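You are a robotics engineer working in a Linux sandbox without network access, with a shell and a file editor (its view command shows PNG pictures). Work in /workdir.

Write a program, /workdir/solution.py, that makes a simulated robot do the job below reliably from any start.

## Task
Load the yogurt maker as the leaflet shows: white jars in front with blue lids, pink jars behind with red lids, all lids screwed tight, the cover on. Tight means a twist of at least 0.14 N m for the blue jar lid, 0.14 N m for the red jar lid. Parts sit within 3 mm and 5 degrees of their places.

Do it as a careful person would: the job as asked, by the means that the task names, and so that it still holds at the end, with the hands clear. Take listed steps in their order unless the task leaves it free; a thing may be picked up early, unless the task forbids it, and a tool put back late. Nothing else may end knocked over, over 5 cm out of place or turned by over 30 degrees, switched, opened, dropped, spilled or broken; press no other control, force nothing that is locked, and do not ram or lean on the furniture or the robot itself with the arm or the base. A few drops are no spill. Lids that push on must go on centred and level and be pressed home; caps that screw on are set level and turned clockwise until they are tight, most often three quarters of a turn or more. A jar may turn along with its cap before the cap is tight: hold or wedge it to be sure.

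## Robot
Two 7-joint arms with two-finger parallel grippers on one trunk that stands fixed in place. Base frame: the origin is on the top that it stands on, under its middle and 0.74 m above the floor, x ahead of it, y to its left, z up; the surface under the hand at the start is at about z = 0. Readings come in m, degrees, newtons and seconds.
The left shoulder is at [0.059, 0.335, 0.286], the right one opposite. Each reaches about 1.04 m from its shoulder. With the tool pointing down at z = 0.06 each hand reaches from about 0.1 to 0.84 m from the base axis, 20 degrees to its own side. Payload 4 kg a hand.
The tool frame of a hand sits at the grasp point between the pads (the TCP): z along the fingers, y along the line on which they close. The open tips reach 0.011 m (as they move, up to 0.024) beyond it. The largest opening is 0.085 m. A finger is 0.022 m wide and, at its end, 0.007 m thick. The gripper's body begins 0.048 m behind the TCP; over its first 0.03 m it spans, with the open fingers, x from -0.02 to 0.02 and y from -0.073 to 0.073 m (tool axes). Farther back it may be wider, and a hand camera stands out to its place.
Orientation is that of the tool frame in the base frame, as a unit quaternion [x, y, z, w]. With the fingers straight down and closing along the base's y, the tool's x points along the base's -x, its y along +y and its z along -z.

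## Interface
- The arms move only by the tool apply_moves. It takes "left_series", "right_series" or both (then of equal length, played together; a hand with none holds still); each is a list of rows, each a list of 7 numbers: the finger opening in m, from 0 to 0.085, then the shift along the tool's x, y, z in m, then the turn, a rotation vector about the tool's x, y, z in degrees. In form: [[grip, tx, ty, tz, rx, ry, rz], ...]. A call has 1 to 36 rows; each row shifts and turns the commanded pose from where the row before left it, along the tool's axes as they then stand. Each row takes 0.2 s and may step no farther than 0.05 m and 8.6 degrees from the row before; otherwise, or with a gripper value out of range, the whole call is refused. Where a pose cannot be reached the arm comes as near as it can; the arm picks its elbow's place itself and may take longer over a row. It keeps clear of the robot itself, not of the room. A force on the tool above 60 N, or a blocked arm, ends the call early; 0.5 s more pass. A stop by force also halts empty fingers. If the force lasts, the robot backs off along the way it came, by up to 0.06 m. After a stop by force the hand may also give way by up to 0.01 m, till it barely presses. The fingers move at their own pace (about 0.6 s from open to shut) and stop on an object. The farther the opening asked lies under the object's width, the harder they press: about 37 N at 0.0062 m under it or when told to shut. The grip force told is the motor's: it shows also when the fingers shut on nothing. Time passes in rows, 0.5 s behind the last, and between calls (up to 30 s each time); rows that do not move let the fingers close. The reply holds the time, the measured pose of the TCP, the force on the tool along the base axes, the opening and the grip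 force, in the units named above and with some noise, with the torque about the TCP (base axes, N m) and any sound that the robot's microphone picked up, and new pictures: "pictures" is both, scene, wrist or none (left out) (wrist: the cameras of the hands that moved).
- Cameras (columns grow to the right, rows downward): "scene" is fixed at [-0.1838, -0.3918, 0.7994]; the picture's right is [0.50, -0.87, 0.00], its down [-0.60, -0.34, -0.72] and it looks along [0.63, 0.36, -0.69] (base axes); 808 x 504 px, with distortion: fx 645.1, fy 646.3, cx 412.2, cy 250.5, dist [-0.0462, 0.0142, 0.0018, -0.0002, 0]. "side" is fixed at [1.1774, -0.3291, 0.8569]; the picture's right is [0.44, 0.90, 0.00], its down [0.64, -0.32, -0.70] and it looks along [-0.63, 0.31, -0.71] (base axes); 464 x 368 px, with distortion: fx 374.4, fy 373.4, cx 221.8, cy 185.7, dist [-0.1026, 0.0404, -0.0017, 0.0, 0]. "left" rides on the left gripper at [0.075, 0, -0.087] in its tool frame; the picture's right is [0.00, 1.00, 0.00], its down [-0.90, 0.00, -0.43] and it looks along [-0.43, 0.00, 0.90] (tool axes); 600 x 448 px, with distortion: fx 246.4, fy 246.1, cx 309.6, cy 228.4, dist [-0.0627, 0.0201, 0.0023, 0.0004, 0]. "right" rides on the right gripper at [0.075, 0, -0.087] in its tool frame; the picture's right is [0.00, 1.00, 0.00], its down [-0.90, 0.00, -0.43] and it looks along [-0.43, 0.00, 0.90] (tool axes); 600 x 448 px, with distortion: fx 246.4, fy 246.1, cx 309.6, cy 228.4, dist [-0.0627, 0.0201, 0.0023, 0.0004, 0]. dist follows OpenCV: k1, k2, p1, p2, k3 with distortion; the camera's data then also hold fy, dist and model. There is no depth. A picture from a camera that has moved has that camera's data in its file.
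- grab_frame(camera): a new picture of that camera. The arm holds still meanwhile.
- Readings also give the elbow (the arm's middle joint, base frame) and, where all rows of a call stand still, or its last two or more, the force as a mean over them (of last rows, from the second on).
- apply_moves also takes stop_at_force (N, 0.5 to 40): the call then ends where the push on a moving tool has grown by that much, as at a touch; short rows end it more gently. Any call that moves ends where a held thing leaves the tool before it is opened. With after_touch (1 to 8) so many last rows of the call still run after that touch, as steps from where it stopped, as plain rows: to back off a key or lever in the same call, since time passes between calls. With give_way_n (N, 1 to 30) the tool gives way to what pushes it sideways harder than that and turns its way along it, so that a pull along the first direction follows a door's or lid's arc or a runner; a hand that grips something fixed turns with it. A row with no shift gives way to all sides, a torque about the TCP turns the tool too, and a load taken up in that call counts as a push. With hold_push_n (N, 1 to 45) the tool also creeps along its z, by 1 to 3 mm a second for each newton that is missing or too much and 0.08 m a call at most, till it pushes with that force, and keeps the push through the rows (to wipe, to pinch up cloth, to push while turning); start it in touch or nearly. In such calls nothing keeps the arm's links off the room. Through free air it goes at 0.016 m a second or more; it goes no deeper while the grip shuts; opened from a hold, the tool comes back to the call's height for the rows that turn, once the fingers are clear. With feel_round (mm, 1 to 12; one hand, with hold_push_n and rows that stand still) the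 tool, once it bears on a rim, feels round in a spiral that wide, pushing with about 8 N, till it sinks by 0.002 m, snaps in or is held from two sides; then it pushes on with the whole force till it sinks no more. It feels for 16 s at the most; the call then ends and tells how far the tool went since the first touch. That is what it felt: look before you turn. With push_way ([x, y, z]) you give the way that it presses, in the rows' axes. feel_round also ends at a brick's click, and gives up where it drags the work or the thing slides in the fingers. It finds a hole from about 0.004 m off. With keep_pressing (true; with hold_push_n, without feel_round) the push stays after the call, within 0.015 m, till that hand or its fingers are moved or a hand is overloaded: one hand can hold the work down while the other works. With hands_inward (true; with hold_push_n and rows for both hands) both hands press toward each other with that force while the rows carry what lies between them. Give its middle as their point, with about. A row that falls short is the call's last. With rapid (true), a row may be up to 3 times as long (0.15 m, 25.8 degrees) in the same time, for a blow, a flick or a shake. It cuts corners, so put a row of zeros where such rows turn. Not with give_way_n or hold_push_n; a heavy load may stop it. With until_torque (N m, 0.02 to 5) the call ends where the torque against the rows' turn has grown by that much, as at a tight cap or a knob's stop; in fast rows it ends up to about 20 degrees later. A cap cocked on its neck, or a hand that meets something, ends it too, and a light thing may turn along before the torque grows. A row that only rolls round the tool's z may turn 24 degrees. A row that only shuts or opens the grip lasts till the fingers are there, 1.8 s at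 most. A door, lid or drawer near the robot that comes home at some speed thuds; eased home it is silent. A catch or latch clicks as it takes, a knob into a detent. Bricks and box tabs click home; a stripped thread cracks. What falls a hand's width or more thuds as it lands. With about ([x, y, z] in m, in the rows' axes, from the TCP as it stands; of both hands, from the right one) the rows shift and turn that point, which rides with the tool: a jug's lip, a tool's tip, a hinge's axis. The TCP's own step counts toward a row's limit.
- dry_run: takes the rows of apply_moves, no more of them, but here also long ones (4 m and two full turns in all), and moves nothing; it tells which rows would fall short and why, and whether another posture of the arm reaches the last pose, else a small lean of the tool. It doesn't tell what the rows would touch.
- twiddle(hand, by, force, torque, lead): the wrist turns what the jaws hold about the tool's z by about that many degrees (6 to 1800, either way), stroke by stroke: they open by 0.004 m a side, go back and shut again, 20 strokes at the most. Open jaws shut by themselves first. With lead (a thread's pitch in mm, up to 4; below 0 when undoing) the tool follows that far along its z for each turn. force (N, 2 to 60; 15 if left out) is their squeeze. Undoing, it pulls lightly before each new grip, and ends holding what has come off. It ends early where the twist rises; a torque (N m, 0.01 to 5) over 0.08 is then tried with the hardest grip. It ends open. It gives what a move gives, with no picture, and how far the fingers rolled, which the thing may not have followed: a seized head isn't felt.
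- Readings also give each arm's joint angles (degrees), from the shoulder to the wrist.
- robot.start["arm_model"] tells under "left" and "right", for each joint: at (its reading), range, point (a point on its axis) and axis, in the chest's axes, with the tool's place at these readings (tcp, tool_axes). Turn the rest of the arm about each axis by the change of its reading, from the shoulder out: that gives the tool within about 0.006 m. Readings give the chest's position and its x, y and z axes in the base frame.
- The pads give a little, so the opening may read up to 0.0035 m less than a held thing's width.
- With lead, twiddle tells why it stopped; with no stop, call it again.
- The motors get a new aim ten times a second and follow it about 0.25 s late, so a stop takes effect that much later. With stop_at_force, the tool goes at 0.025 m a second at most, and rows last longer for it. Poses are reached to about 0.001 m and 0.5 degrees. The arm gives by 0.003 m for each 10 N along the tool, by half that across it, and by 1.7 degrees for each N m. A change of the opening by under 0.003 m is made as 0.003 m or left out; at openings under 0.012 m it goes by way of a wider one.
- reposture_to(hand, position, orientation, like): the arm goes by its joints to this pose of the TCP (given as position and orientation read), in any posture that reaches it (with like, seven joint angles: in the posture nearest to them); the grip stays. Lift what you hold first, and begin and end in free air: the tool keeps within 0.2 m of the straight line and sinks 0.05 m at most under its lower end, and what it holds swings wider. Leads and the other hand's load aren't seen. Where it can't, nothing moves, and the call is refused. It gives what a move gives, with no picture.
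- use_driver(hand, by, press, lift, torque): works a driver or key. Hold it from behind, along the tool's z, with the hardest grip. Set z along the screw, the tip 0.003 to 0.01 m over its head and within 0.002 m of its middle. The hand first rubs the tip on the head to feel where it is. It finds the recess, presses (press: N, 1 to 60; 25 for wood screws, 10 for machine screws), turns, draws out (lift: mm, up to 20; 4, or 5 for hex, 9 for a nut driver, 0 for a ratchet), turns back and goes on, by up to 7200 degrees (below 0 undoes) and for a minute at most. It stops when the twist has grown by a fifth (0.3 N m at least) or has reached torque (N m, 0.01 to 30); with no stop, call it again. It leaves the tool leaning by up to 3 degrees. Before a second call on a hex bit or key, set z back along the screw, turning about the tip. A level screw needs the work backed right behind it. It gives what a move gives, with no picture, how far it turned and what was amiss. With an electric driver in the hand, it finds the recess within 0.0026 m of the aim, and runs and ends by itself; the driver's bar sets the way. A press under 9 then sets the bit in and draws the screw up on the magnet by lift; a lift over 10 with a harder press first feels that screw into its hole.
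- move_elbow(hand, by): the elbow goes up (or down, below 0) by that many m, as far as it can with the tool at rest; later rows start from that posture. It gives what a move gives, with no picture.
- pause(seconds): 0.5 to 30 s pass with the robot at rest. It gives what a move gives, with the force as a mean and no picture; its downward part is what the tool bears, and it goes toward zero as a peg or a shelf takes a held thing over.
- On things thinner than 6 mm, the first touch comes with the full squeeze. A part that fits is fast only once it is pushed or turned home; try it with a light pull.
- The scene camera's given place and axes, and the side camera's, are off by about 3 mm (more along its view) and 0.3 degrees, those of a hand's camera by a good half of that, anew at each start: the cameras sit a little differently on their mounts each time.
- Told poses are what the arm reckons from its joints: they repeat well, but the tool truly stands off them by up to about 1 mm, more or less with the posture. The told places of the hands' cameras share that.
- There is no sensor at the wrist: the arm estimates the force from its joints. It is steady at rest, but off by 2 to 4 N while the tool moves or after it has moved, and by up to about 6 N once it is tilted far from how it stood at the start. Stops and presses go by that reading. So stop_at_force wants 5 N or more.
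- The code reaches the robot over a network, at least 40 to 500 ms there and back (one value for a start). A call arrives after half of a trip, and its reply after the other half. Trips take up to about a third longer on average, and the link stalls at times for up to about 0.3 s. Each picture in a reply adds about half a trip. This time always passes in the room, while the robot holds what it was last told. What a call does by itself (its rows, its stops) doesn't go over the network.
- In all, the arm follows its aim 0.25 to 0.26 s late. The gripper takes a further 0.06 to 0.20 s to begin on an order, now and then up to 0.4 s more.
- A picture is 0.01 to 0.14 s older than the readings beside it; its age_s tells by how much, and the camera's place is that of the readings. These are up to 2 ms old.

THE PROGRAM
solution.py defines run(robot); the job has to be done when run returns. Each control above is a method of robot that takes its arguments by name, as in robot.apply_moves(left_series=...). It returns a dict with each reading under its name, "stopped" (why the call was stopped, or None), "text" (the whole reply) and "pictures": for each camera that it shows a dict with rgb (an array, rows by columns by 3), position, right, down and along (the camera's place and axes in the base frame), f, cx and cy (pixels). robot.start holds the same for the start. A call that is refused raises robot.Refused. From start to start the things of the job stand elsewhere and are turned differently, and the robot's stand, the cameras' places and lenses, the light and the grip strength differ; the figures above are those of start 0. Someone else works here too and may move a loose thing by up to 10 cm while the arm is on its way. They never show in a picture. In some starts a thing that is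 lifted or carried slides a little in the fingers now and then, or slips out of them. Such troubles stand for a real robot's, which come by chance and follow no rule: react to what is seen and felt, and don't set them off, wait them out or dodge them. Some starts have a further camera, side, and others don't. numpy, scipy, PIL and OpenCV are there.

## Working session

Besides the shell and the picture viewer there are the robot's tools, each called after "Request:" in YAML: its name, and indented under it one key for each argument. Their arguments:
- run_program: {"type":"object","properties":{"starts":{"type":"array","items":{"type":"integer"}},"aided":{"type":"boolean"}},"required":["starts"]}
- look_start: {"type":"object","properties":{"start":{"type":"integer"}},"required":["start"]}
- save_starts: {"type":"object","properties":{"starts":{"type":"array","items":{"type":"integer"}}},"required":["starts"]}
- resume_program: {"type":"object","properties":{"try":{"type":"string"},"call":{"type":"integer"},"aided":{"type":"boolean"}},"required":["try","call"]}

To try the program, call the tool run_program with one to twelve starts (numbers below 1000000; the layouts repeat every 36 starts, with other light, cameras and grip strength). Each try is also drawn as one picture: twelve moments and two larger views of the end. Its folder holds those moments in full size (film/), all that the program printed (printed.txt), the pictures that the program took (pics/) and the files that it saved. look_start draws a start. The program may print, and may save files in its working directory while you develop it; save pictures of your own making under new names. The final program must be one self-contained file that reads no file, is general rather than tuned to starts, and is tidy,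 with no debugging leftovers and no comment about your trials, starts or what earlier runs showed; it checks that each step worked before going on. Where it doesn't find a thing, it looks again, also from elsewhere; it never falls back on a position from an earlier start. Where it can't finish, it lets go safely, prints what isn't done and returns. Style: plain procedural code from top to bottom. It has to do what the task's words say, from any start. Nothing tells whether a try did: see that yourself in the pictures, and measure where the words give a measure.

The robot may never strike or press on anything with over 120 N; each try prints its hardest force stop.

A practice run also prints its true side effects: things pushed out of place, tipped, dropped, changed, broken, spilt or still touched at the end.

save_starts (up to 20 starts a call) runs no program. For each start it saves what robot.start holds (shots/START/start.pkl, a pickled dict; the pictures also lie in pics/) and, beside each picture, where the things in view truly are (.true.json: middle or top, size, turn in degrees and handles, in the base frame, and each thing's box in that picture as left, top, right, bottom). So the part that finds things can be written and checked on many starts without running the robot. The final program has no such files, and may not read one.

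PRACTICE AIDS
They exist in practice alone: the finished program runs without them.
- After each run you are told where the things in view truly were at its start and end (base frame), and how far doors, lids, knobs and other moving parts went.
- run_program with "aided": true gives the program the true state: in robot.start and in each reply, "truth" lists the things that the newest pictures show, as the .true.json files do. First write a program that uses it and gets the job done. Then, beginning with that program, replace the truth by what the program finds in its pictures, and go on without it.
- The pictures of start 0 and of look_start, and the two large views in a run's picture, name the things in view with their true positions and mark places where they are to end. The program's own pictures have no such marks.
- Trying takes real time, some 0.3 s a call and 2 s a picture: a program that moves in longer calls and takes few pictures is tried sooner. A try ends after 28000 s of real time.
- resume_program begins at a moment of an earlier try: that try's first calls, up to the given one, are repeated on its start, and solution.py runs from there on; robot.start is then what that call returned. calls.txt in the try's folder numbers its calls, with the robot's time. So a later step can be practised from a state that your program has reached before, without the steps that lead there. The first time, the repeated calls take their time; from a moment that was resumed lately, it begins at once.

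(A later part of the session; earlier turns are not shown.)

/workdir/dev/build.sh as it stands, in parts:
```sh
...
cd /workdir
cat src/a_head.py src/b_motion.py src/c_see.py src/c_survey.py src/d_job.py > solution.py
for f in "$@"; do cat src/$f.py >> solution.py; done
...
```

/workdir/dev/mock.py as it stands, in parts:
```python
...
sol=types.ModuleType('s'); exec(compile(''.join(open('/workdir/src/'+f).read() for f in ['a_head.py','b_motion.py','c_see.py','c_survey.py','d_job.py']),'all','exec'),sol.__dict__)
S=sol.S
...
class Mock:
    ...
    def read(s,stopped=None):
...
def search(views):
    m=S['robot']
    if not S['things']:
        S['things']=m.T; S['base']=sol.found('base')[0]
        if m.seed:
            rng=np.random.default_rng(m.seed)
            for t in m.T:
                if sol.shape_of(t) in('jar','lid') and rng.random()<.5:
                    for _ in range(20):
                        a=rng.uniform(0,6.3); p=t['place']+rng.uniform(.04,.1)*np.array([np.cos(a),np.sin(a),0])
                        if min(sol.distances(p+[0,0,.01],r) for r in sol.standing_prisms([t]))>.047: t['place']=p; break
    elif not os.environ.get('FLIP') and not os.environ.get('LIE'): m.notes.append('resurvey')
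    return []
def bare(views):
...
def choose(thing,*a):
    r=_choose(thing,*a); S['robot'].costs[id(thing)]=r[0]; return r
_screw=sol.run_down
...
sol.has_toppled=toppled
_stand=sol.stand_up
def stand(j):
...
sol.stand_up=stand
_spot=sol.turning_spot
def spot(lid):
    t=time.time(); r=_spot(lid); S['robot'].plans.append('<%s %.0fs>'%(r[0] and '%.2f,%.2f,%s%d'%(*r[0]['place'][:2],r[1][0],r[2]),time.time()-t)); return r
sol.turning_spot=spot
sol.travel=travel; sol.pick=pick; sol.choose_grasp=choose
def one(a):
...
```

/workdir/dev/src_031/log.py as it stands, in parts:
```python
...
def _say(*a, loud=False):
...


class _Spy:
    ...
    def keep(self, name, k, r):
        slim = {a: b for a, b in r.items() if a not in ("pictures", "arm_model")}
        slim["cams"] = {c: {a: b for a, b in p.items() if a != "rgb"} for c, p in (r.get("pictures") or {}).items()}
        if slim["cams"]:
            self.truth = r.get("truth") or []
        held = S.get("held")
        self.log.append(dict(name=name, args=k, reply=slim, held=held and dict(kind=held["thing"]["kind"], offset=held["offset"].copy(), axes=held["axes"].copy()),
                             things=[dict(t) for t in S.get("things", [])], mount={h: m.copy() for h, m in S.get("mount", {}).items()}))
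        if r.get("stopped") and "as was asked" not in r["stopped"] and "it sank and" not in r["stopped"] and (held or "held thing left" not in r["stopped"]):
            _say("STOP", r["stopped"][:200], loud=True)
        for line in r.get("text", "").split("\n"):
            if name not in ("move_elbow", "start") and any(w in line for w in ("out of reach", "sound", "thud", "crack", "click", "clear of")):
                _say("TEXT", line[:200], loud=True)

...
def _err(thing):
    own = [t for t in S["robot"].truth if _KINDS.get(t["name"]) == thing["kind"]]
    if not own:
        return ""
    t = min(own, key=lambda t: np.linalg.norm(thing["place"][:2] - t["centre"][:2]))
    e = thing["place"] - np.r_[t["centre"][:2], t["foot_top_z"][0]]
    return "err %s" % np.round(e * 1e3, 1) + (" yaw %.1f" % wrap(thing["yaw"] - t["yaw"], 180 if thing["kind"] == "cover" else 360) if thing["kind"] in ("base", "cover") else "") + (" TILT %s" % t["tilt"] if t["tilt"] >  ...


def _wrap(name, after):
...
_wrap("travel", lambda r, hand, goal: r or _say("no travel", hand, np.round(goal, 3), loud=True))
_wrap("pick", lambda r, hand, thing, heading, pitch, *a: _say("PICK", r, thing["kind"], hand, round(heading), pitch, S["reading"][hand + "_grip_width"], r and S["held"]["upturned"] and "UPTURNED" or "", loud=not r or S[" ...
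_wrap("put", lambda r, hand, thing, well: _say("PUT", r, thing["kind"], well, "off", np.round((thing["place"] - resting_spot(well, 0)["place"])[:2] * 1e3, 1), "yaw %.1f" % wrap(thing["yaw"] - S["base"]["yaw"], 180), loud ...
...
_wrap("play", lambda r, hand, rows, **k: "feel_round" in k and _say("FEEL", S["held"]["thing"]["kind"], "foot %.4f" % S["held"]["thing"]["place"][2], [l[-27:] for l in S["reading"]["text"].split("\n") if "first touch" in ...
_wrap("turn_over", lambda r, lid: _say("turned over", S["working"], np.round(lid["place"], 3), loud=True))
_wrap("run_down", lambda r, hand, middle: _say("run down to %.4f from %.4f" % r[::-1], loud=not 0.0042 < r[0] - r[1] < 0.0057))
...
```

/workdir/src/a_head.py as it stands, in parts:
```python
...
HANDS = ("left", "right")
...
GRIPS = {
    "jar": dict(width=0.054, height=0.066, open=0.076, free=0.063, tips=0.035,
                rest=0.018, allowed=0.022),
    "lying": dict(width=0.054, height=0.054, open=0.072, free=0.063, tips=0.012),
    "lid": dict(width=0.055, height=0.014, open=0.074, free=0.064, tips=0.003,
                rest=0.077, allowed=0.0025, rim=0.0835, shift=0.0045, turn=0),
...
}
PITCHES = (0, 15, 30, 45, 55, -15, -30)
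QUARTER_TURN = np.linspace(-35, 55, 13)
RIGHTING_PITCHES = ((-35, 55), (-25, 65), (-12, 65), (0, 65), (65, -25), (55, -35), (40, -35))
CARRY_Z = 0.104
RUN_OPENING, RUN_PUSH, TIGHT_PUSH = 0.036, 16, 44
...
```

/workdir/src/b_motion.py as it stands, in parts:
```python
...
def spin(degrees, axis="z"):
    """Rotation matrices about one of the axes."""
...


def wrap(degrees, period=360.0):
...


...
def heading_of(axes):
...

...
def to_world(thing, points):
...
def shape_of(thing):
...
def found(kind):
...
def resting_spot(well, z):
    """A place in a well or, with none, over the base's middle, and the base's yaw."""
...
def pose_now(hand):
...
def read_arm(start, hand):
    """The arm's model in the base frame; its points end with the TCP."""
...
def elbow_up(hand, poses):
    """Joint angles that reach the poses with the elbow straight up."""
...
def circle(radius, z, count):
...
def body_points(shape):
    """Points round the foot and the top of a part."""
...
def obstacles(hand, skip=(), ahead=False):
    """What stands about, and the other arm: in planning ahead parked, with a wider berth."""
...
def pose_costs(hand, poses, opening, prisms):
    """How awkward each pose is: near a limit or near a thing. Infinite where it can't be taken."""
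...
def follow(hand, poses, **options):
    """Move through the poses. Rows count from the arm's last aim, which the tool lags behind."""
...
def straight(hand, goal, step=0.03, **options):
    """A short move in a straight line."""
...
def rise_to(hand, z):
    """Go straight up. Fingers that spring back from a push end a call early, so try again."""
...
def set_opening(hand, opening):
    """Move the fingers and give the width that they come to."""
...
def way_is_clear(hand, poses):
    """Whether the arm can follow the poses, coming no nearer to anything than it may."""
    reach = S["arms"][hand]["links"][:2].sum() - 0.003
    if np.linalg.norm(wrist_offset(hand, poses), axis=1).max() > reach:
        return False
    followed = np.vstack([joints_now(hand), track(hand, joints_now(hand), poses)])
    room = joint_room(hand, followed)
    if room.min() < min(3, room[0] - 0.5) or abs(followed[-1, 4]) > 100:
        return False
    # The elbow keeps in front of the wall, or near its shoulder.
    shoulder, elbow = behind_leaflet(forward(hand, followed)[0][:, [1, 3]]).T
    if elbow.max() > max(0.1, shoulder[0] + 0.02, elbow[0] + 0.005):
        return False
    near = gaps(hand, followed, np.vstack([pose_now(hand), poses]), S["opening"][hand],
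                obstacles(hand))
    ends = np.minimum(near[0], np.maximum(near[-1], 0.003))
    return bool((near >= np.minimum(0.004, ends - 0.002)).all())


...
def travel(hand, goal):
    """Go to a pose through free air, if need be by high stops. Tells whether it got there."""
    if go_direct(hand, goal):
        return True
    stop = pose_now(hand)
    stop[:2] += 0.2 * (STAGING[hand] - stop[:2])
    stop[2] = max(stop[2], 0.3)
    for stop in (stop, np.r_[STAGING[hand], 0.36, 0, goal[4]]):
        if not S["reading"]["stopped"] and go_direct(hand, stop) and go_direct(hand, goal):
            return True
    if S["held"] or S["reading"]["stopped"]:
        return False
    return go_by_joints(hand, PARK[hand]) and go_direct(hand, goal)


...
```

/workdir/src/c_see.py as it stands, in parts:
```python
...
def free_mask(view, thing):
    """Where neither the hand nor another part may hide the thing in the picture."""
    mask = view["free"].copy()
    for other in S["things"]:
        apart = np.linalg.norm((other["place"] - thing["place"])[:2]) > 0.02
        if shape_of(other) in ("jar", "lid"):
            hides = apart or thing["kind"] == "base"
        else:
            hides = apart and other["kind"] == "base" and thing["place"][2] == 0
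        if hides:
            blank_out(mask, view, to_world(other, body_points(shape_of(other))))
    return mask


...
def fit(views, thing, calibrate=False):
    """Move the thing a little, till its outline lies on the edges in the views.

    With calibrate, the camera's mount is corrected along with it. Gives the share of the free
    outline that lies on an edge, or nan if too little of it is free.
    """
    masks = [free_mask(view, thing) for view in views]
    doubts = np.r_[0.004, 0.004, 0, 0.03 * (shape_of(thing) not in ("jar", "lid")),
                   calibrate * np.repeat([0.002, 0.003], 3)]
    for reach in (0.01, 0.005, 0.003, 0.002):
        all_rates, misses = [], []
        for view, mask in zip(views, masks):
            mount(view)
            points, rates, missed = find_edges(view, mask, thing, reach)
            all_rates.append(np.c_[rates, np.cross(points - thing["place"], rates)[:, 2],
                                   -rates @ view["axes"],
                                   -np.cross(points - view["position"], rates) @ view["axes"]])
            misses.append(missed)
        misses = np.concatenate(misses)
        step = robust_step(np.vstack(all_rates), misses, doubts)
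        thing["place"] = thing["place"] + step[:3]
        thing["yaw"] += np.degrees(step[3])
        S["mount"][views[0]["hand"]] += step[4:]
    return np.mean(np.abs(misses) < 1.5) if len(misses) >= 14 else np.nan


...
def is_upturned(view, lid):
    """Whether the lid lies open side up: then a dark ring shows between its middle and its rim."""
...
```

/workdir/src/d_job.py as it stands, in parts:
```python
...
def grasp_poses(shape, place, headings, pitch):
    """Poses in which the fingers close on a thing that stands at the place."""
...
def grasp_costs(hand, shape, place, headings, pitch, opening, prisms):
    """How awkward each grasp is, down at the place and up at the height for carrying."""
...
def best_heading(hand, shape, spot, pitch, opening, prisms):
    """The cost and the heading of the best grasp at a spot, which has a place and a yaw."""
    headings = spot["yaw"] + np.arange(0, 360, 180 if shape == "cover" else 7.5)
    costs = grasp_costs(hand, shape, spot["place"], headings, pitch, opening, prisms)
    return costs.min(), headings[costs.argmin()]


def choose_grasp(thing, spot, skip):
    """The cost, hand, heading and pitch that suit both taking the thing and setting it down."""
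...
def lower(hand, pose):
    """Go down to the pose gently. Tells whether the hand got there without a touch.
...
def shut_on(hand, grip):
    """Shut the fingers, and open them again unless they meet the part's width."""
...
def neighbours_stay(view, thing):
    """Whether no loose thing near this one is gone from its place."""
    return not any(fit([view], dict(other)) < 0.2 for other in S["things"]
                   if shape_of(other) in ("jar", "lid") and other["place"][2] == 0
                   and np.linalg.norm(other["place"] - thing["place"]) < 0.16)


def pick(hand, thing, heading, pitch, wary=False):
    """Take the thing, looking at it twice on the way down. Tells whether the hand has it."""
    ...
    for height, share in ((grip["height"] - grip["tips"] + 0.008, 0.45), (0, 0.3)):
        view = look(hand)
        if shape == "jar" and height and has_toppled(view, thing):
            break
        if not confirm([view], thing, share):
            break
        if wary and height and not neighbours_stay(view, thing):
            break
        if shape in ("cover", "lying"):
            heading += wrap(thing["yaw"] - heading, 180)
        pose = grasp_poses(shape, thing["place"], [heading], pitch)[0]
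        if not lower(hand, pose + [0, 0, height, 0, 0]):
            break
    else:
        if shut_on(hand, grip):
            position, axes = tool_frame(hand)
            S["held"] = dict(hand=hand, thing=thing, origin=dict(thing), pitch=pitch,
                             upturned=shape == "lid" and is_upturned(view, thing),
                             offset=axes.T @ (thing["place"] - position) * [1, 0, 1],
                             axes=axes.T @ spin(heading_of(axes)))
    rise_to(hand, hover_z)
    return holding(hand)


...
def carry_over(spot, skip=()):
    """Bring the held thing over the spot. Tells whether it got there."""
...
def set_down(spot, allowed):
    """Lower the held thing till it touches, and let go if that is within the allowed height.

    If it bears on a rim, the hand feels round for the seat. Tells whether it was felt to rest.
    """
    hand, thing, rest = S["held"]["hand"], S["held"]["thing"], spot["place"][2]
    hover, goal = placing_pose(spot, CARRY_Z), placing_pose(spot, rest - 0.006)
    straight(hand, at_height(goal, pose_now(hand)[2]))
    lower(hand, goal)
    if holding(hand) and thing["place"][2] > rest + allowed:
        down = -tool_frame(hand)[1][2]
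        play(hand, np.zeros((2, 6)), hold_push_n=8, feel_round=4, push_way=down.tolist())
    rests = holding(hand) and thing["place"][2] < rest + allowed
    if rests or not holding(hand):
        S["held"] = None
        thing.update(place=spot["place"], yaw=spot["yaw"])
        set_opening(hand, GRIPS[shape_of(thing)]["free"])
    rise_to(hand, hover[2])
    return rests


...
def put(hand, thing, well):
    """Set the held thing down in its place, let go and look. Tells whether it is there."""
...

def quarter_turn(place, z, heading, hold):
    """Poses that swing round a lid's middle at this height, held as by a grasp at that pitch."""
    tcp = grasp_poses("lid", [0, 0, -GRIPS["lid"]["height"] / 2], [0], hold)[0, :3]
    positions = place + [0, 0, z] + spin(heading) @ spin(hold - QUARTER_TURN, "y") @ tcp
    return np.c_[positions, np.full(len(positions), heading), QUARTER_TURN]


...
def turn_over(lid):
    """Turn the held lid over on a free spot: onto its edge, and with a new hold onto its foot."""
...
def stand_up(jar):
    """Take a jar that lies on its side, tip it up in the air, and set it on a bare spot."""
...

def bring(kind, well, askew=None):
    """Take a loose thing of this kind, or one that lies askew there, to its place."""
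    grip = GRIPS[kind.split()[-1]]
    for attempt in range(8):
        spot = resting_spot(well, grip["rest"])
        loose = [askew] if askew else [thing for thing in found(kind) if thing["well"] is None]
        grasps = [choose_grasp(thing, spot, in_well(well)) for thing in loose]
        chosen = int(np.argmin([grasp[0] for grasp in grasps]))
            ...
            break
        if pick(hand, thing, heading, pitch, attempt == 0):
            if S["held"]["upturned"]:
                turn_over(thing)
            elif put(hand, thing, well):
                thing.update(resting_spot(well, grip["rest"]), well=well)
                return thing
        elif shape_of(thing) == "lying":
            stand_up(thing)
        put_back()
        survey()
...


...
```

```bash
cd /workdir; python3 - <<'E'
p='src/b_motion.py'; t=open(p).read()
t=t.replace('''    if room.min() < min(3, room[0] - 0.5) or abs(followed[-1, 4]) > 100:
        return False
''','''    if room.min() < min(3, room[0] - 0.5) or abs(followed[-1, 4]) > 100:
        return False
    if np.abs(np.diff(followed, axis=0)).max() > 25:
        return False
''')
t=t.replace('''    stop[2] = max(stop[2], 0.3)
''','''    stop[2], stop[4] = max(stop[2], 0.3), stop[4] if S["held"] else 0
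''')
open(p,'w').write(t)
E
timeout 570 python3 dev/mock.py 2>&1 | cut -c1-260 | grep -E "\[|Stop|Error"; for k in 1 2; do LIE=$k timeout 250 python3 dev/mock.py $((k*2)) 0 7 15 17 18 23 25 30 31 32 34 2>&1 | cut -c1-330; done
```

```text
1 cpu 6 sim 1058 rep 15 el 4 ey 0.337  ['no way left [ 0.53  0.08  0.19 -2.   45.  ]->[  0.41   0.26   0.5  -40.    10.  ]'] 
8 cpu 6 sim 1063 rep 16 el 4 ey 0.338  ['no way left [  0.58   0.07   0.19 -13.    45.  ]->[  0.41   0.26   0.5  -40.    10.  ]'] 
12 cpu 5 sim 1058 rep 13 el 4 ey 0.337  ['LIMIT left [ 87.  35.  72. 117. -65.  17.  32.] [0.562 0.078 0.218]'] 
26 cpu 6 sim 1074 rep 15 el 3 ey 0.347  ['LIMIT left [ 83.  38.  74. 114. -68.  22.  35.] [0.582 0.1   0.223]'] 
33 cpu 6 sim 1066 rep 14 el 3 ey 0.349  ['no way left [ 0.59  0.09  0.19 -4.   45.  ]->[  0.41   0.26   0.5  -40.    10.  ]'] 
2 cpu 17 sim 1414 rep 45 el 6 ey 0.337 <l 0>65 d0.42 1s> <l -12>65 d0.18 1s> <l -25>65 d0.62 1s> <l -12>65 d0.40 1s> <r -25>65 d0.60 1s> <r -25>65 d0.19 1s> ['LIMIT right [ 73.  -4.   4. 132.  18.   5. -20.] [0.226 0.077 0.291]'] 
0 cpu 14 sim 1356 rep 43 el 6 ey 0.338 <r -25>65 d0.71 1s> <r -12>65 d0.55 1s> <- None>None d0.00 0s> <r -12>65 d0.43 1s> <l -25>65 d0.35 1s> <- None>None d0.00 0s>  
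7 cpu 17 sim 1433 rep 43 el 5 ey 0.360 <r -12>65 d0.70 1s> <r -25>65 d0.40 1s> <r -25>65 d0.62 1s> <r -25>65 d0.45 1s> <l -25>65 d0.21 1s> <l -25>65 d0.46 1s>  
15 cpu 16 sim 1398 rep 38 el 6 ey 0.339 <r -12>65 d0.50 1s> <r 0>65 d0.61 1s> <l -25>65 d0.24 1s> <r -25>65 d0.41 1s> <r -12>65 d0.67 1s> <r -35>55 d0.49 1s> ['LIMIT right [ -4.  40. -43. 115. -76.  -5. 112.] [0.516 0.005 0.136]'] 
17 cpu 16 sim 1388 rep 41 el 3 ey 0.337 <- None>None d0.00 0s> <l -25>65 d0.19 1s> <r -35>55 d0.09 0s> <l 40>-35 d0.13 0s> <r -12>65 d0.21 1s> <l -12>65 d0.19 1s> ['LIMIT left [56. 57. -1. 42.  1. 79.  3.] [ 0.435 -0.24   0.16 ]'] 
18 cpu 4 sim 203 rep 18 el 5 ey 0.336 <- None>None d0.00 0s> <l 0>65 d0.52 1s> ['no way left [ 0.42  0.08  0.36 -0.   65.  ]->[ 2.90e-01 -3.40e-01  1.40e-01  2.85e+02  6.50e+01]', 'no way left [ 0.42  0.08  0.36 -0.   65.  ]->[ 2.90e-01 -3.40e-01  1.40e-01  2.85e+02  6.50e+01]', 'LIMIT left [  72.   34.    0.  141.  106.   64. -
23 cpu 14 sim 1337 rep 35 el 5 ey 0.337 <l -12>65 d0.38 1s> <l -12>65 d0.43 1s> <l -25>65 d0.59 1s> <r 0>65 d0.75 1s> <- None>None d0.00 0s> <- None>None d0.00 0s>  
25 cpu 13 sim 1433 rep 56 el 11 ey 0.338 <- None>None d0.00 0s> <l -25>65 d0.44 1s> <- None>None d0.00 0s> <r -25>65 d0.25 1s> <l 55>-35 d0.09 0s> <l -12>65 d0.58 1s> ['LIMIT right [ 73.  -4.   4. 132.  18.   5. -20.] [0.226 0.077 0.291]'] 
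30 cpu 17 sim 1397 rep 43 el 4 ey 0.587 <l -12>65 d0.19 1s> <- None>None d0.00 0s> <l -12>65 d0.20 1s> <l -12>65 d0.27 1s> <r -25>65 d0.14 0s> <l -25>65 d0.47 1s>  
31 cpu 14 sim 1346 rep 43 el 7 ey 0.337 <- None>None d0.00 0s> <r 0>65 d0.16 0s> <l -25>65 d0.39 1s> <- None>None d0.00 0s> <r -25>65 d0.23 1s> <l 0>65 d0.50 1s>  
32 cpu 17 sim 1383 rep 50 el 11 ey 0.571 <l -35>55 d0.37 1s> <- None>None d0.00 0s> <r -25>65 d0.00 1s> <l -12>65 d0.58 1s> <l 0>65 d0.08 1s> <l -35>55 d0.16 1s> ['no way right [  0.37  -0.48   0.5  -25.    25.  ]->[ 3.300e-01  3.200e-01  1.400e-01  1.955e+02 -2.500e+01]'] 
34 cpu 18 sim 1447 rep 55 el 5 ey 0.337 <r -12>65 d0.35 1s> <l -25>65 d0.21 1s> <r -35>55 d0.09 0s> <r -25>65 d0.24 1s> <l -25>65 d0.45 1s> <l -25>65 d0.45 1s>  
4 cpu 14 sim 1385 rep 39 el 6 ey 0.337 <l -25>65 d0.43 1s> <- None>None d0.00 0s> <r -25>65 d0.61 1s> <l -25>65 d0.18 1s> <l -25>65 d0.22 1s> <l -35>55 d0.39 1s>  
0 cpu 13 sim 1371 rep 48 el 8 ey 0.337 <r -12>65 d0.71 1s> <r -25>65 d0.55 1s> <- None>None d0.00 0s> <r -25>65 d0.43 1s> <l -25>65 d0.35 1s> <- None>None d0.00 0s>  
7 cpu 10 sim 839 rep 34 el 7 ey 0.337 <r -25>65 d0.70 1s> <r -25>65 d0.40 1s> <- None>None d0.00 0s> <l -25>65 d0.17 1s> <l 0>65 d0.49 1s> ['no way left [ 0.42  0.08  0.36 -0.   65.  ]->[ 2.50e-01 -3.00e-01  1.40e-01  2.85e+02  6.50e+01]', 'no way left [ 0.42  0.08  0.36 -0.   65.  ]->[ 2.50e-01 -3.00e-01  1.40e-01  2.85e+02  6.
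15 cpu 14 sim 1395 rep 43 el 8 ey 0.337 <l -12>65 d0.36 1s> <- None>None d0.00 0s> <r -12>65 d0.57 1s> <l -25>65 d0.20 1s> <r -35>55 d0.49 1s> <r -25>65 d0.62 1s>  
17 cpu 14 sim 1409 rep 46 el 5 ey 0.536 <- None>None d0.00 0s> <l -12>65 d0.19 1s> <l -25>65 d0.09 1s> <r 55>-35 d0.12 0s> <l -25>65 d0.28 1s> <l -25>65 d0.13 1s> ['LIMIT left [ 53.  58. -11.  41.   9.  79.  -0.] [ 0.435 -0.24   0.16 ]'] 
18 cpu 7 sim 805 rep 31 el 6 ey 0.337 <- None>None d0.00 0s> <l 0>65 d0.32 0s> <- None>None d0.00 0s> <l -35>55 d0.39 0s> <l -25>65 d0.49 1s> ['no way left [ 0.42  0.08  0.36 -0.   65.  ]->[ 2.50e-01 -2.80e-01  1.40e-01  2.85e+02  6.50e+01]', 'no way left [ 0.42  0.08  0.36 -0.   65.  ]->[ 2.50e-01 -2.80e-01  1.40e-01  2.85e+02 
23 cpu 10 sim 744 rep 26 el 3 ey 0.337 <- None>None d0.00 0s> <- None>None d0.00 0s> <- None>None d0.00 0s> <l -12>65 d0.50 1s> <l -12>65 d0.39 2s> ['no way left [ 0.42  0.08  0.36 -0.   65.  ]->[ 2.5e-01 -3.3e-01  1.4e-01  3.0e+02  6.5e+01]', 'no way left [ 0.42  0.08  0.36  0.   65.  ]->[ 2.50e-01 -3.30e-01  1.40e-01  2.85e+02
25 cpu 13 sim 1436 rep 53 el 11 ey 0.339 <- None>None d0.00 0s> <r 0>65 d0.80 1s> <l 0>65 d0.44 0s> <r -25>65 d0.25 1s> <l -12>65 d0.34 1s> <r -25>65 d0.19 1s> ['LIMIT right [ 73.  -4.   4. 132.  18.   5. -20.] [0.226 0.077 0.291]'] 
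30 cpu 16 sim 1430 rep 54 el 6 ey 0.496 <l -12>65 d0.19 1s> <l 55>-35 d0.19 0s> <- None>None d0.00 0s> <l -25>65 d0.27 1s> <l -25>65 d0.09 1s> <l -25>65 d0.47 1s>  
31 cpu 12 sim 1338 rep 47 el 7 ey 0.337 <- None>None d0.00 0s> <r -25>65 d0.16 0s> <- None>None d0.00 0s> <- None>None d0.00 0s> <l 0>65 d0.36 1s> <r -25>65 d0.17 1s>  
32 cpu 16 sim 959 rep 35 el 19 ey 0.515 <r -12>65 d0.10 1s> <r -25>65 d0.16 1s> <l -35>55 d0.10 1s> <- None>None d0.00 0s> <l -12>65 d0.08 1s> <r -12>65 d0.61 2s> ['no way right [ 0.42 -0.2   0.36 -0.   65.  ]->[ 0.33  0.33  0.14 67.5  65.  ]', 'no way right [ 0.42 -0.2   0.36 -0.   65.  ]->[ 0.33  0.33  0.14 67.5  65.  ]', 'LIM
34 cpu 19 sim 1445 rep 54 el 6 ey 0.542 <l -25>65 d0.36 1s> <l -25>65 d0.52 1s> <l -25>65 d0.11 1s> <r -25>65 d0.24 1s> <l -25>65 d0.45 1s> <r -25>65 d0.26 1s>  
```

```bash
cd /workdir; python3 - <<'E'
p='src/a_head.py'; t=open(p).read()
t=t.replace('''RIGHTING_PITCHES = ((-35, 55), (-25, 65), (-12, 65), (0, 65), (65, -25), (55, -35), (40, -35))
''','')
t=t.replace('open=0.072, free=0.063, tips=0.012','open=0.070, free=0.063, tips=0.015')
open(p,'w').write(t)

p='src/d_job.py'; t=open(p).read()
a=t.index('def quarter_turn('); b=t.index('def bring(')
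t=t[:a]+'''def quarter_turn(shape, place, z, heading, hold):
    """Poses that swing round a thing's middle at this height, held as by a grasp at that pitch."""
    tcp = grasp_poses(shape, [0, 0, -GRIPS[shape]["height"] / 2], [0], hold)[0, :3]
    positions = place + [0, 0, z] + spin(heading) @ spin(hold - QUARTER_TURN, "y") @ tcp
    return np.c_[positions, np.full(len(positions), heading), QUARTER_TURN]


def turning_spot():
    """A bare spot that the held thing can be brought to, and the hand to turn it there."""
    held, headings = S["held"], np.arange(0, 360, 15)
    holder, shape, here = held["hand"], shape_of(held["thing"]), held["thing"]["place"]
    opening, middle = GRIPS[shape]["open"], GRIPS[shape]["height"] / 2
    prisms = {hand: obstacles(hand, ahead=True) for hand in HANDS}
    best = (np.inf, None, None)
    for place in sorted(S["bare"], key=lambda place: np.linalg.norm(place - here)):
        carrying = 5 * np.linalg.norm(place - here)
        if carrying > best[0]:
            break
        costs = grasp_costs(holder, shape, place, headings, held["pitch"], opening, prisms[holder])
        for heading in headings:
            arriving = costs[(shape == "lid") | (headings % 180 == heading % 180)].min()
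            low, high = (quarter_turn(shape, place, z, heading, 0) for z in (middle, CARRY_Z))
            poses = np.vstack([low, high[::-1]])
            for hand in HANDS:
                cost = carrying + arriving + (hand != holder)
                if cost < best[0]:
                    cost += (np.abs(np.diff(elbow_up(hand, poses), axis=0)).max() / 10) ** 2
                if cost < best[0]:
                    cost += pose_costs(hand, poses, opening, prisms[hand]).max()
                if cost < best[0]:
                    best = (cost, dict(place=place, yaw=heading), hand)
    return best[1:]


def tip(hand, shape, swing, drop):
    """Swing what the fingers hold through the poses, lower it till it stands, and let go."""
    if straight(hand, swing[0]) and follow(hand, swing[1:]):
        lower(hand, swing[-1] - [0, 0, drop + 0.004, 0, 0])
    set_opening(hand, GRIPS[shape]["free"])


def turn_up(thing):
    """Take the held thing to a free spot and turn it the right way up there.

    A lying jar needs one quarter turn. An upturned lid needs two, with a new hold on its edge.
    """
    shape, (spot, hand) = shape_of(thing), turning_spot()
    if not (spot and carry_over(spot) and set_down(spot, 0.025)):
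        return
    grip, heading = GRIPS[shape], spot["yaw"]
    way = -1 if shape == "lying" and abs(wrap(thing["yaw"] - heading)) > 90 else 1
    first, last = QUARTER_TURN[::way][[0, -1]]
    if not pick(hand, thing, heading, first):
        return
    place, heading = S["held"]["origin"]["place"], pose_now(hand)[3]
    S["held"] = None
    upright = GRIPS["jar"]["height"] / 2 if shape == "lying" else grip["width"] / 2
    tip(hand, shape, quarter_turn(shape, place, SWING_Z, heading, first)[::way], SWING_Z - upright)
    back = quarter_turn(shape, place, upright, heading, last)[::-1]
    if shape == "lid" and follow(hand, back) and shut_on(hand, grip):
        swing = quarter_turn(shape, place, SWING_Z, heading, last)
        tip(hand, shape, swing, SWING_Z - grip["height"] / 2)
    rise_to(hand, CARRY_Z + 0.02)


'''+t[b:]
t=t.replace('''        if pick(hand, thing, heading, pitch, attempt == 0):
            if S["held"]["upturned"]:
                turn_over(thing)
            elif put(hand, thing, well):
                thing.update(resting_spot(well, grip["rest"]), well=well)
                return thing
        elif shape_of(thing) == "lying":
            stand_up(thing)
''','''        taken = pick(hand, thing, heading, pitch, attempt == 0)
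        if shape_of(thing) == "lying":
            _, hand, heading, pitch = choose_grasp(thing, thing, [])
            taken = hand and pick(hand, thing, heading, pitch)
        if taken and S["held"]["awry"]:
            turn_up(thing)
        elif taken and put(hand, thing, well):
            thing.update(resting_spot(well, grip["rest"]), well=well)
            return thing
''')
t=t.replace('''upturned=shape == "lid" and is_upturned(view, thing),''','''awry=is_upturned(view, thing) if shape == "lid" else shape == "lying",''')
t=t.replace('''axes=axes.T @ spin(heading_of(axes)))''','''axes=axes.T @ spin(thing["yaw"]))''')
t=t.replace('''        thing.update(place=spot["place"], yaw=spot["yaw"])
''','''        thing["place"] = spot["place"]
''')
t=t.replace('''180 if shape == "cover" else 7.5)''','''7.5 if shape in ROUND else 180)''')
t=t.replace('''        if shape in ("cover", "lying"):
''','''        if shape not in ROUND:
''')
t=t.replace('shape_of(other) in ("jar", "lid") and','shape_of(other) in ROUND and')
open(p,'w').write(t)
p='src/c_see.py'; t=open(p).read()
t=t.replace('not in ("jar", "lid"))','not in ROUND)').replace('shape_of(other) in ("jar", "lid"):','shape_of(other) in ROUND:')
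open(p,'w').write(t)
p='src/a_head.py'; t=open(p).read()
t=t.replace('''PITCHES = (0, 15''','''ROUND = ("jar", "lid")
PITCHES = (0, 15''').replace('CARRY_Z = 0.104','CARRY_Z, SWING_Z = 0.104, 0.055')
open(p,'w').write(t)
p='src/log.py'; t=open(p).read()
t=t.replace('S["held"]["upturned"] and "UPTURNED"','S["held"]["awry"] and "AWRY"').replace('loud=not r or S["held"]["upturned"]','loud=not r or S["held"]["awry"]')
t=t.replace('_wrap("turn_over", lambda r, lid:','_wrap("has_toppled", lambda r, view, jar: r and _say("TOPPLED", np.round(jar["place"], 3), round(jar["yaw"]), loud=True))\n_wrap("turn_up", lambda r, lid:')
t=t.replace('== thing["kind"]]','== thing["kind"].replace(" lying", "")]')
t=t.replace('("out of reach", "sound"','("leant", "out of reach", "sound"')
open(p,'w').write(t)
p='dev/mock.py'; t=open(p).read()
a=t.index('_stand=sol.stand_up'); b=t.index('sol.travel=travel;')
t=t[:a]+'''_spot=sol.turning_spot
def spot():
    t=time.time(); r=_spot(); h=S['held']; S['robot'].plans.append('<%s%d %s %.0fs>'%(h['hand'][0],h['pitch'],r[0] and '%.2f%s%d'%(np.linalg.norm((r[0]['place']-h['thing']['place'])[:2]),r[1][0],r[0]['yaw']),time.time()-t)); return r
sol.turning_spot=spot
'''+t[b:]
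t=t.replace("S['robot'].costs[id(thing)]=r[0]; return r","S['robot'].costs[id(thing)]=r[0]; r[1] or S['robot'].plans.append('NOGRASP'); return r")
t=t.replace("    m=S['robot']\n    if not S['things']:","    m=S['robot']\n    for t in S['things']: t['kind']=t['kind'].replace(' lying','')\n    if not S['things']:")
open(p,'w').write(t)
E
LIE=1 timeout 570 python3 dev/mock.py 2 0 7 15 17 18 23 25 30 31 32 34 2>&1 | cut -c1-330
```

```text
2 cpu 35 sim 1531 rep 46 el 9 ey 0.377 <r0 0.29r180 3s> <l0 None 4s> <l0 0.10r165 2s> <r0 0.11r165 3s> <l0 0.10l180 3s> <l-15 0.20l180 5s> ['no way right [1.5e-01 1.7e-01 1.2e-01 1.8e+02 5.5e+01]->[ 0.32 -0.25  0.4  10.    0.  ]', 'no way right [1.5e-01 1.7e-01 1.2e-01 1.8e+02 5.5e+01]->[  0.45  -0.35   0.4  -15.    35.  ]'] 
0 cpu 25 sim 1403 rep 34 el 5 ey 0.337 <r0 0.43l210 3s> <l0 0.21l210 3s> NOGRASP <l0 0.16l210 3s> NOGRASP <r0 0.36l225 5s>  
7 cpu 38 sim 1532 rep 40 el 7 ey 0.353 <r0 0.45l210 5s> <l0 0.23l210 3s> <l0 0.30l210 3s> <l0 0.14l210 3s> <l0 0.10l180 4s> <r-15 0.44l210 8s>  
15 cpu 36 sim 1557 rep 46 el 12 ey 0.343 <r0 0.43r105 5s> <r0 0.50r105 5s> <l0 0.22l210 3s> <l0 0.12l210 3s> <l0 0.18l210 4s> <r0 0.56r105 6s>  
17 cpu 44 sim 1568 rep 45 el 13 ey 0.374 <r15 0.44r180 4s> <r0 0.22r180 4s> <l0 0.37l180 3s> <r0 0.15r150 3s> <r0 0.13r180 3s> <r0 0.13r150 5s> ['no way right [ 1.8e-01  1.7e-01  1.2e-01 -1.8e+02  5.5e+01]->[ 0.32 -0.25  0.4  10.    0.  ]', 'no way right [ 1.8e-01  1.7e-01  1.2e-01 -1.8e+02  5.5e+01]->[  0.45  -0.35   0.4  -15. 
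18 cpu 30 sim 1513 rep 49 el 12 ey 0.356 NOGRASP <l-15 0.55r90 4s> <r45 0.51r105 3s> <l15 0.08l180 2s> <l-15 0.13l180 4s> <r0 0.65r90 6s>  
23 cpu 29 sim 1536 rep 52 el 12 ey 0.374 <r15 0.58r75 4s> <l0 0.10l165 2s> <r15 0.14r165 3s> <r0 0.12r165 2s> NOGRASP <l-30 0.16r165 4s> ['LIMIT right [  0.   9. -78. 102.  13.  71. -30.] [ 0.192 -0.016  0.324]'] 
25 cpu 34 sim 1586 rep 57 el 15 ey 0.352 <r0 0.92r60 3s> <l-15 None 2s> <r-30 0.74r75 6s> <l0 0.13r165 2s> <l45 0.55r90 4s> <r15 0.08r165 3s> ['no way right [  0.68  -0.56   0.12  60.   -35.  ]->[ 0.32 -0.25  0.4  10.    0.  ]', 'no way right [  0.68  -0.56   0.12  60.   -35.  ]->[  0.45  -0.35   0.4  -15.    35.  ]', 'no way ri
30 cpu 41 sim 1486 rep 45 el 8 ey 0.338 <r0 0.20r180 2s> NOGRASP <l0 0.19r165 4s> <r0 0.13r180 3s> <r0 0.22r165 4s> <l0 0.17r315 6s> ['no way right [1.8e-01 1.7e-01 1.2e-01 1.8e+02 5.5e+01]->[ 0.32 -0.25  0.4  10.    0.  ]', 'no way right [1.8e-01 1.7e-01 1.2e-01 1.8e+02 5.5e+01]->[  0.45  -0.35   0.4  -15.    35.  ]', 'no way r
31 cpu 29 sim 1495 rep 42 el 13 ey 0.355 <r0 0.17r180 3s> <r-15 0.11r180 3s> <l-15 0.20r165 3s> <l0 0.12r150 2s> NOGRASP <l0 0.35l345 2s> ['no way right [1.5e-01 1.7e-01 1.2e-01 1.8e+02 5.5e+01]->[ 0.32 -0.25  0.4  10.    0.  ]', 'no way right [1.5e-01 1.7e-01 1.2e-01 1.8e+02 5.5e+01]->[  0.45  -0.35   0.4  -15.    35.  ]', 'no 
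32 cpu 35 sim 1537 rep 47 el 14 ey 0.675 <r0 None 3s> <l-15 0.12l225 3s> <l-15 0.09l255 3s> <r0 0.13r180 2s> <l0 0.18r165 3s> <l-30 0.16r165 4s> ['no way right [1.8e-01 1.7e-01 1.2e-01 1.8e+02 5.5e+01]->[ 0.32 -0.25  0.4  10.    0.  ]', 'no way right [1.8e-01 1.7e-01 1.2e-01 1.8e+02 5.5e+01]->[  0.45  -0.35   0.4  -15.    35.  ]
34 cpu 33 sim 1576 rep 46 el 11 ey 0.417 <l0 0.32l180 3s> <l0 0.14l180 2s> <l0 0.35l180 4s> <r0 0.12r180 3s> <r0 0.14r150 4s> <l0 0.19l180 4s>  
```

```bash
cd /workdir; cat > dev/t23.py <<'E'
import sys; sys.path.insert(0,'/workdir/dev')
from mock import *
import cv2
s=sol; ims=[]
for n in (0,2,17,18):
  for lo,hi in ((-35,55),(-25,45)):
    m=Mock(n,0); S.clear(); S.update(robot=m,reading=m.start,things=m.T,held=None,arms={h:s.read_arm(m.start,h) for h in s.HANDS}); S['base']=s.found('base')[0]
    s.QUARTER_TURN=np.linspace(lo,hi,7)
    im=np.full((400,320,3),255,np.uint8); px=lambda p:(int((.45-p[1])*280),int((1.1-p[0])*330))
    for t in m.T:
        if t['kind']!='leaflet': cv2.fillConvexPoly(im,cv2.convexHull(np.int32([px(p) for p in s.to_world(t,s.body_points(s.shape_of(t)))])),(170,170,170) if 'lid' not in t['kind'] else (220,220,220))
    for h in s.HANDS: cv2.circle(im,px(S['arms'][h]['shoulder']),12,(0,0,0))
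    pr={h:s.obstacles(h,ahead=True) for h in s.HANDS}
    for p in bare(0):
        best=(np.inf,)
        for hd in range(0,360,15):
            poses=np.vstack([s.quarter_turn('lying',p,z,hd,0) for z in(.027,.104)])
            for h in s.HANDS:
                c=s.pose_costs(h,poses,.07,pr[h]).max()
                if c<best[0]: best=(c,hd,h)
        col=(200,200,200) if best[0]>99 else (0,160,0) if best[0]<2 else (0,170,230) if best[0]<4 else (0,0,255)
        cv2.circle(im,px(p),2,col,-1 if best[-1]=='left' else 1)
        if best[0]<99: cv2.line(im,px(p),px(p+s.spin(best[1])[:,0]*.03),col)
    ims.append(im)
cv2.imwrite('dev/a.png',np.vstack([np.hstack(ims[0::2]),np.hstack(ims[1::2])]))
E
time python3 dev/t23.py
```

```text
real	1m31.177s
user	1m31.073s
sys	0m0.044s
```

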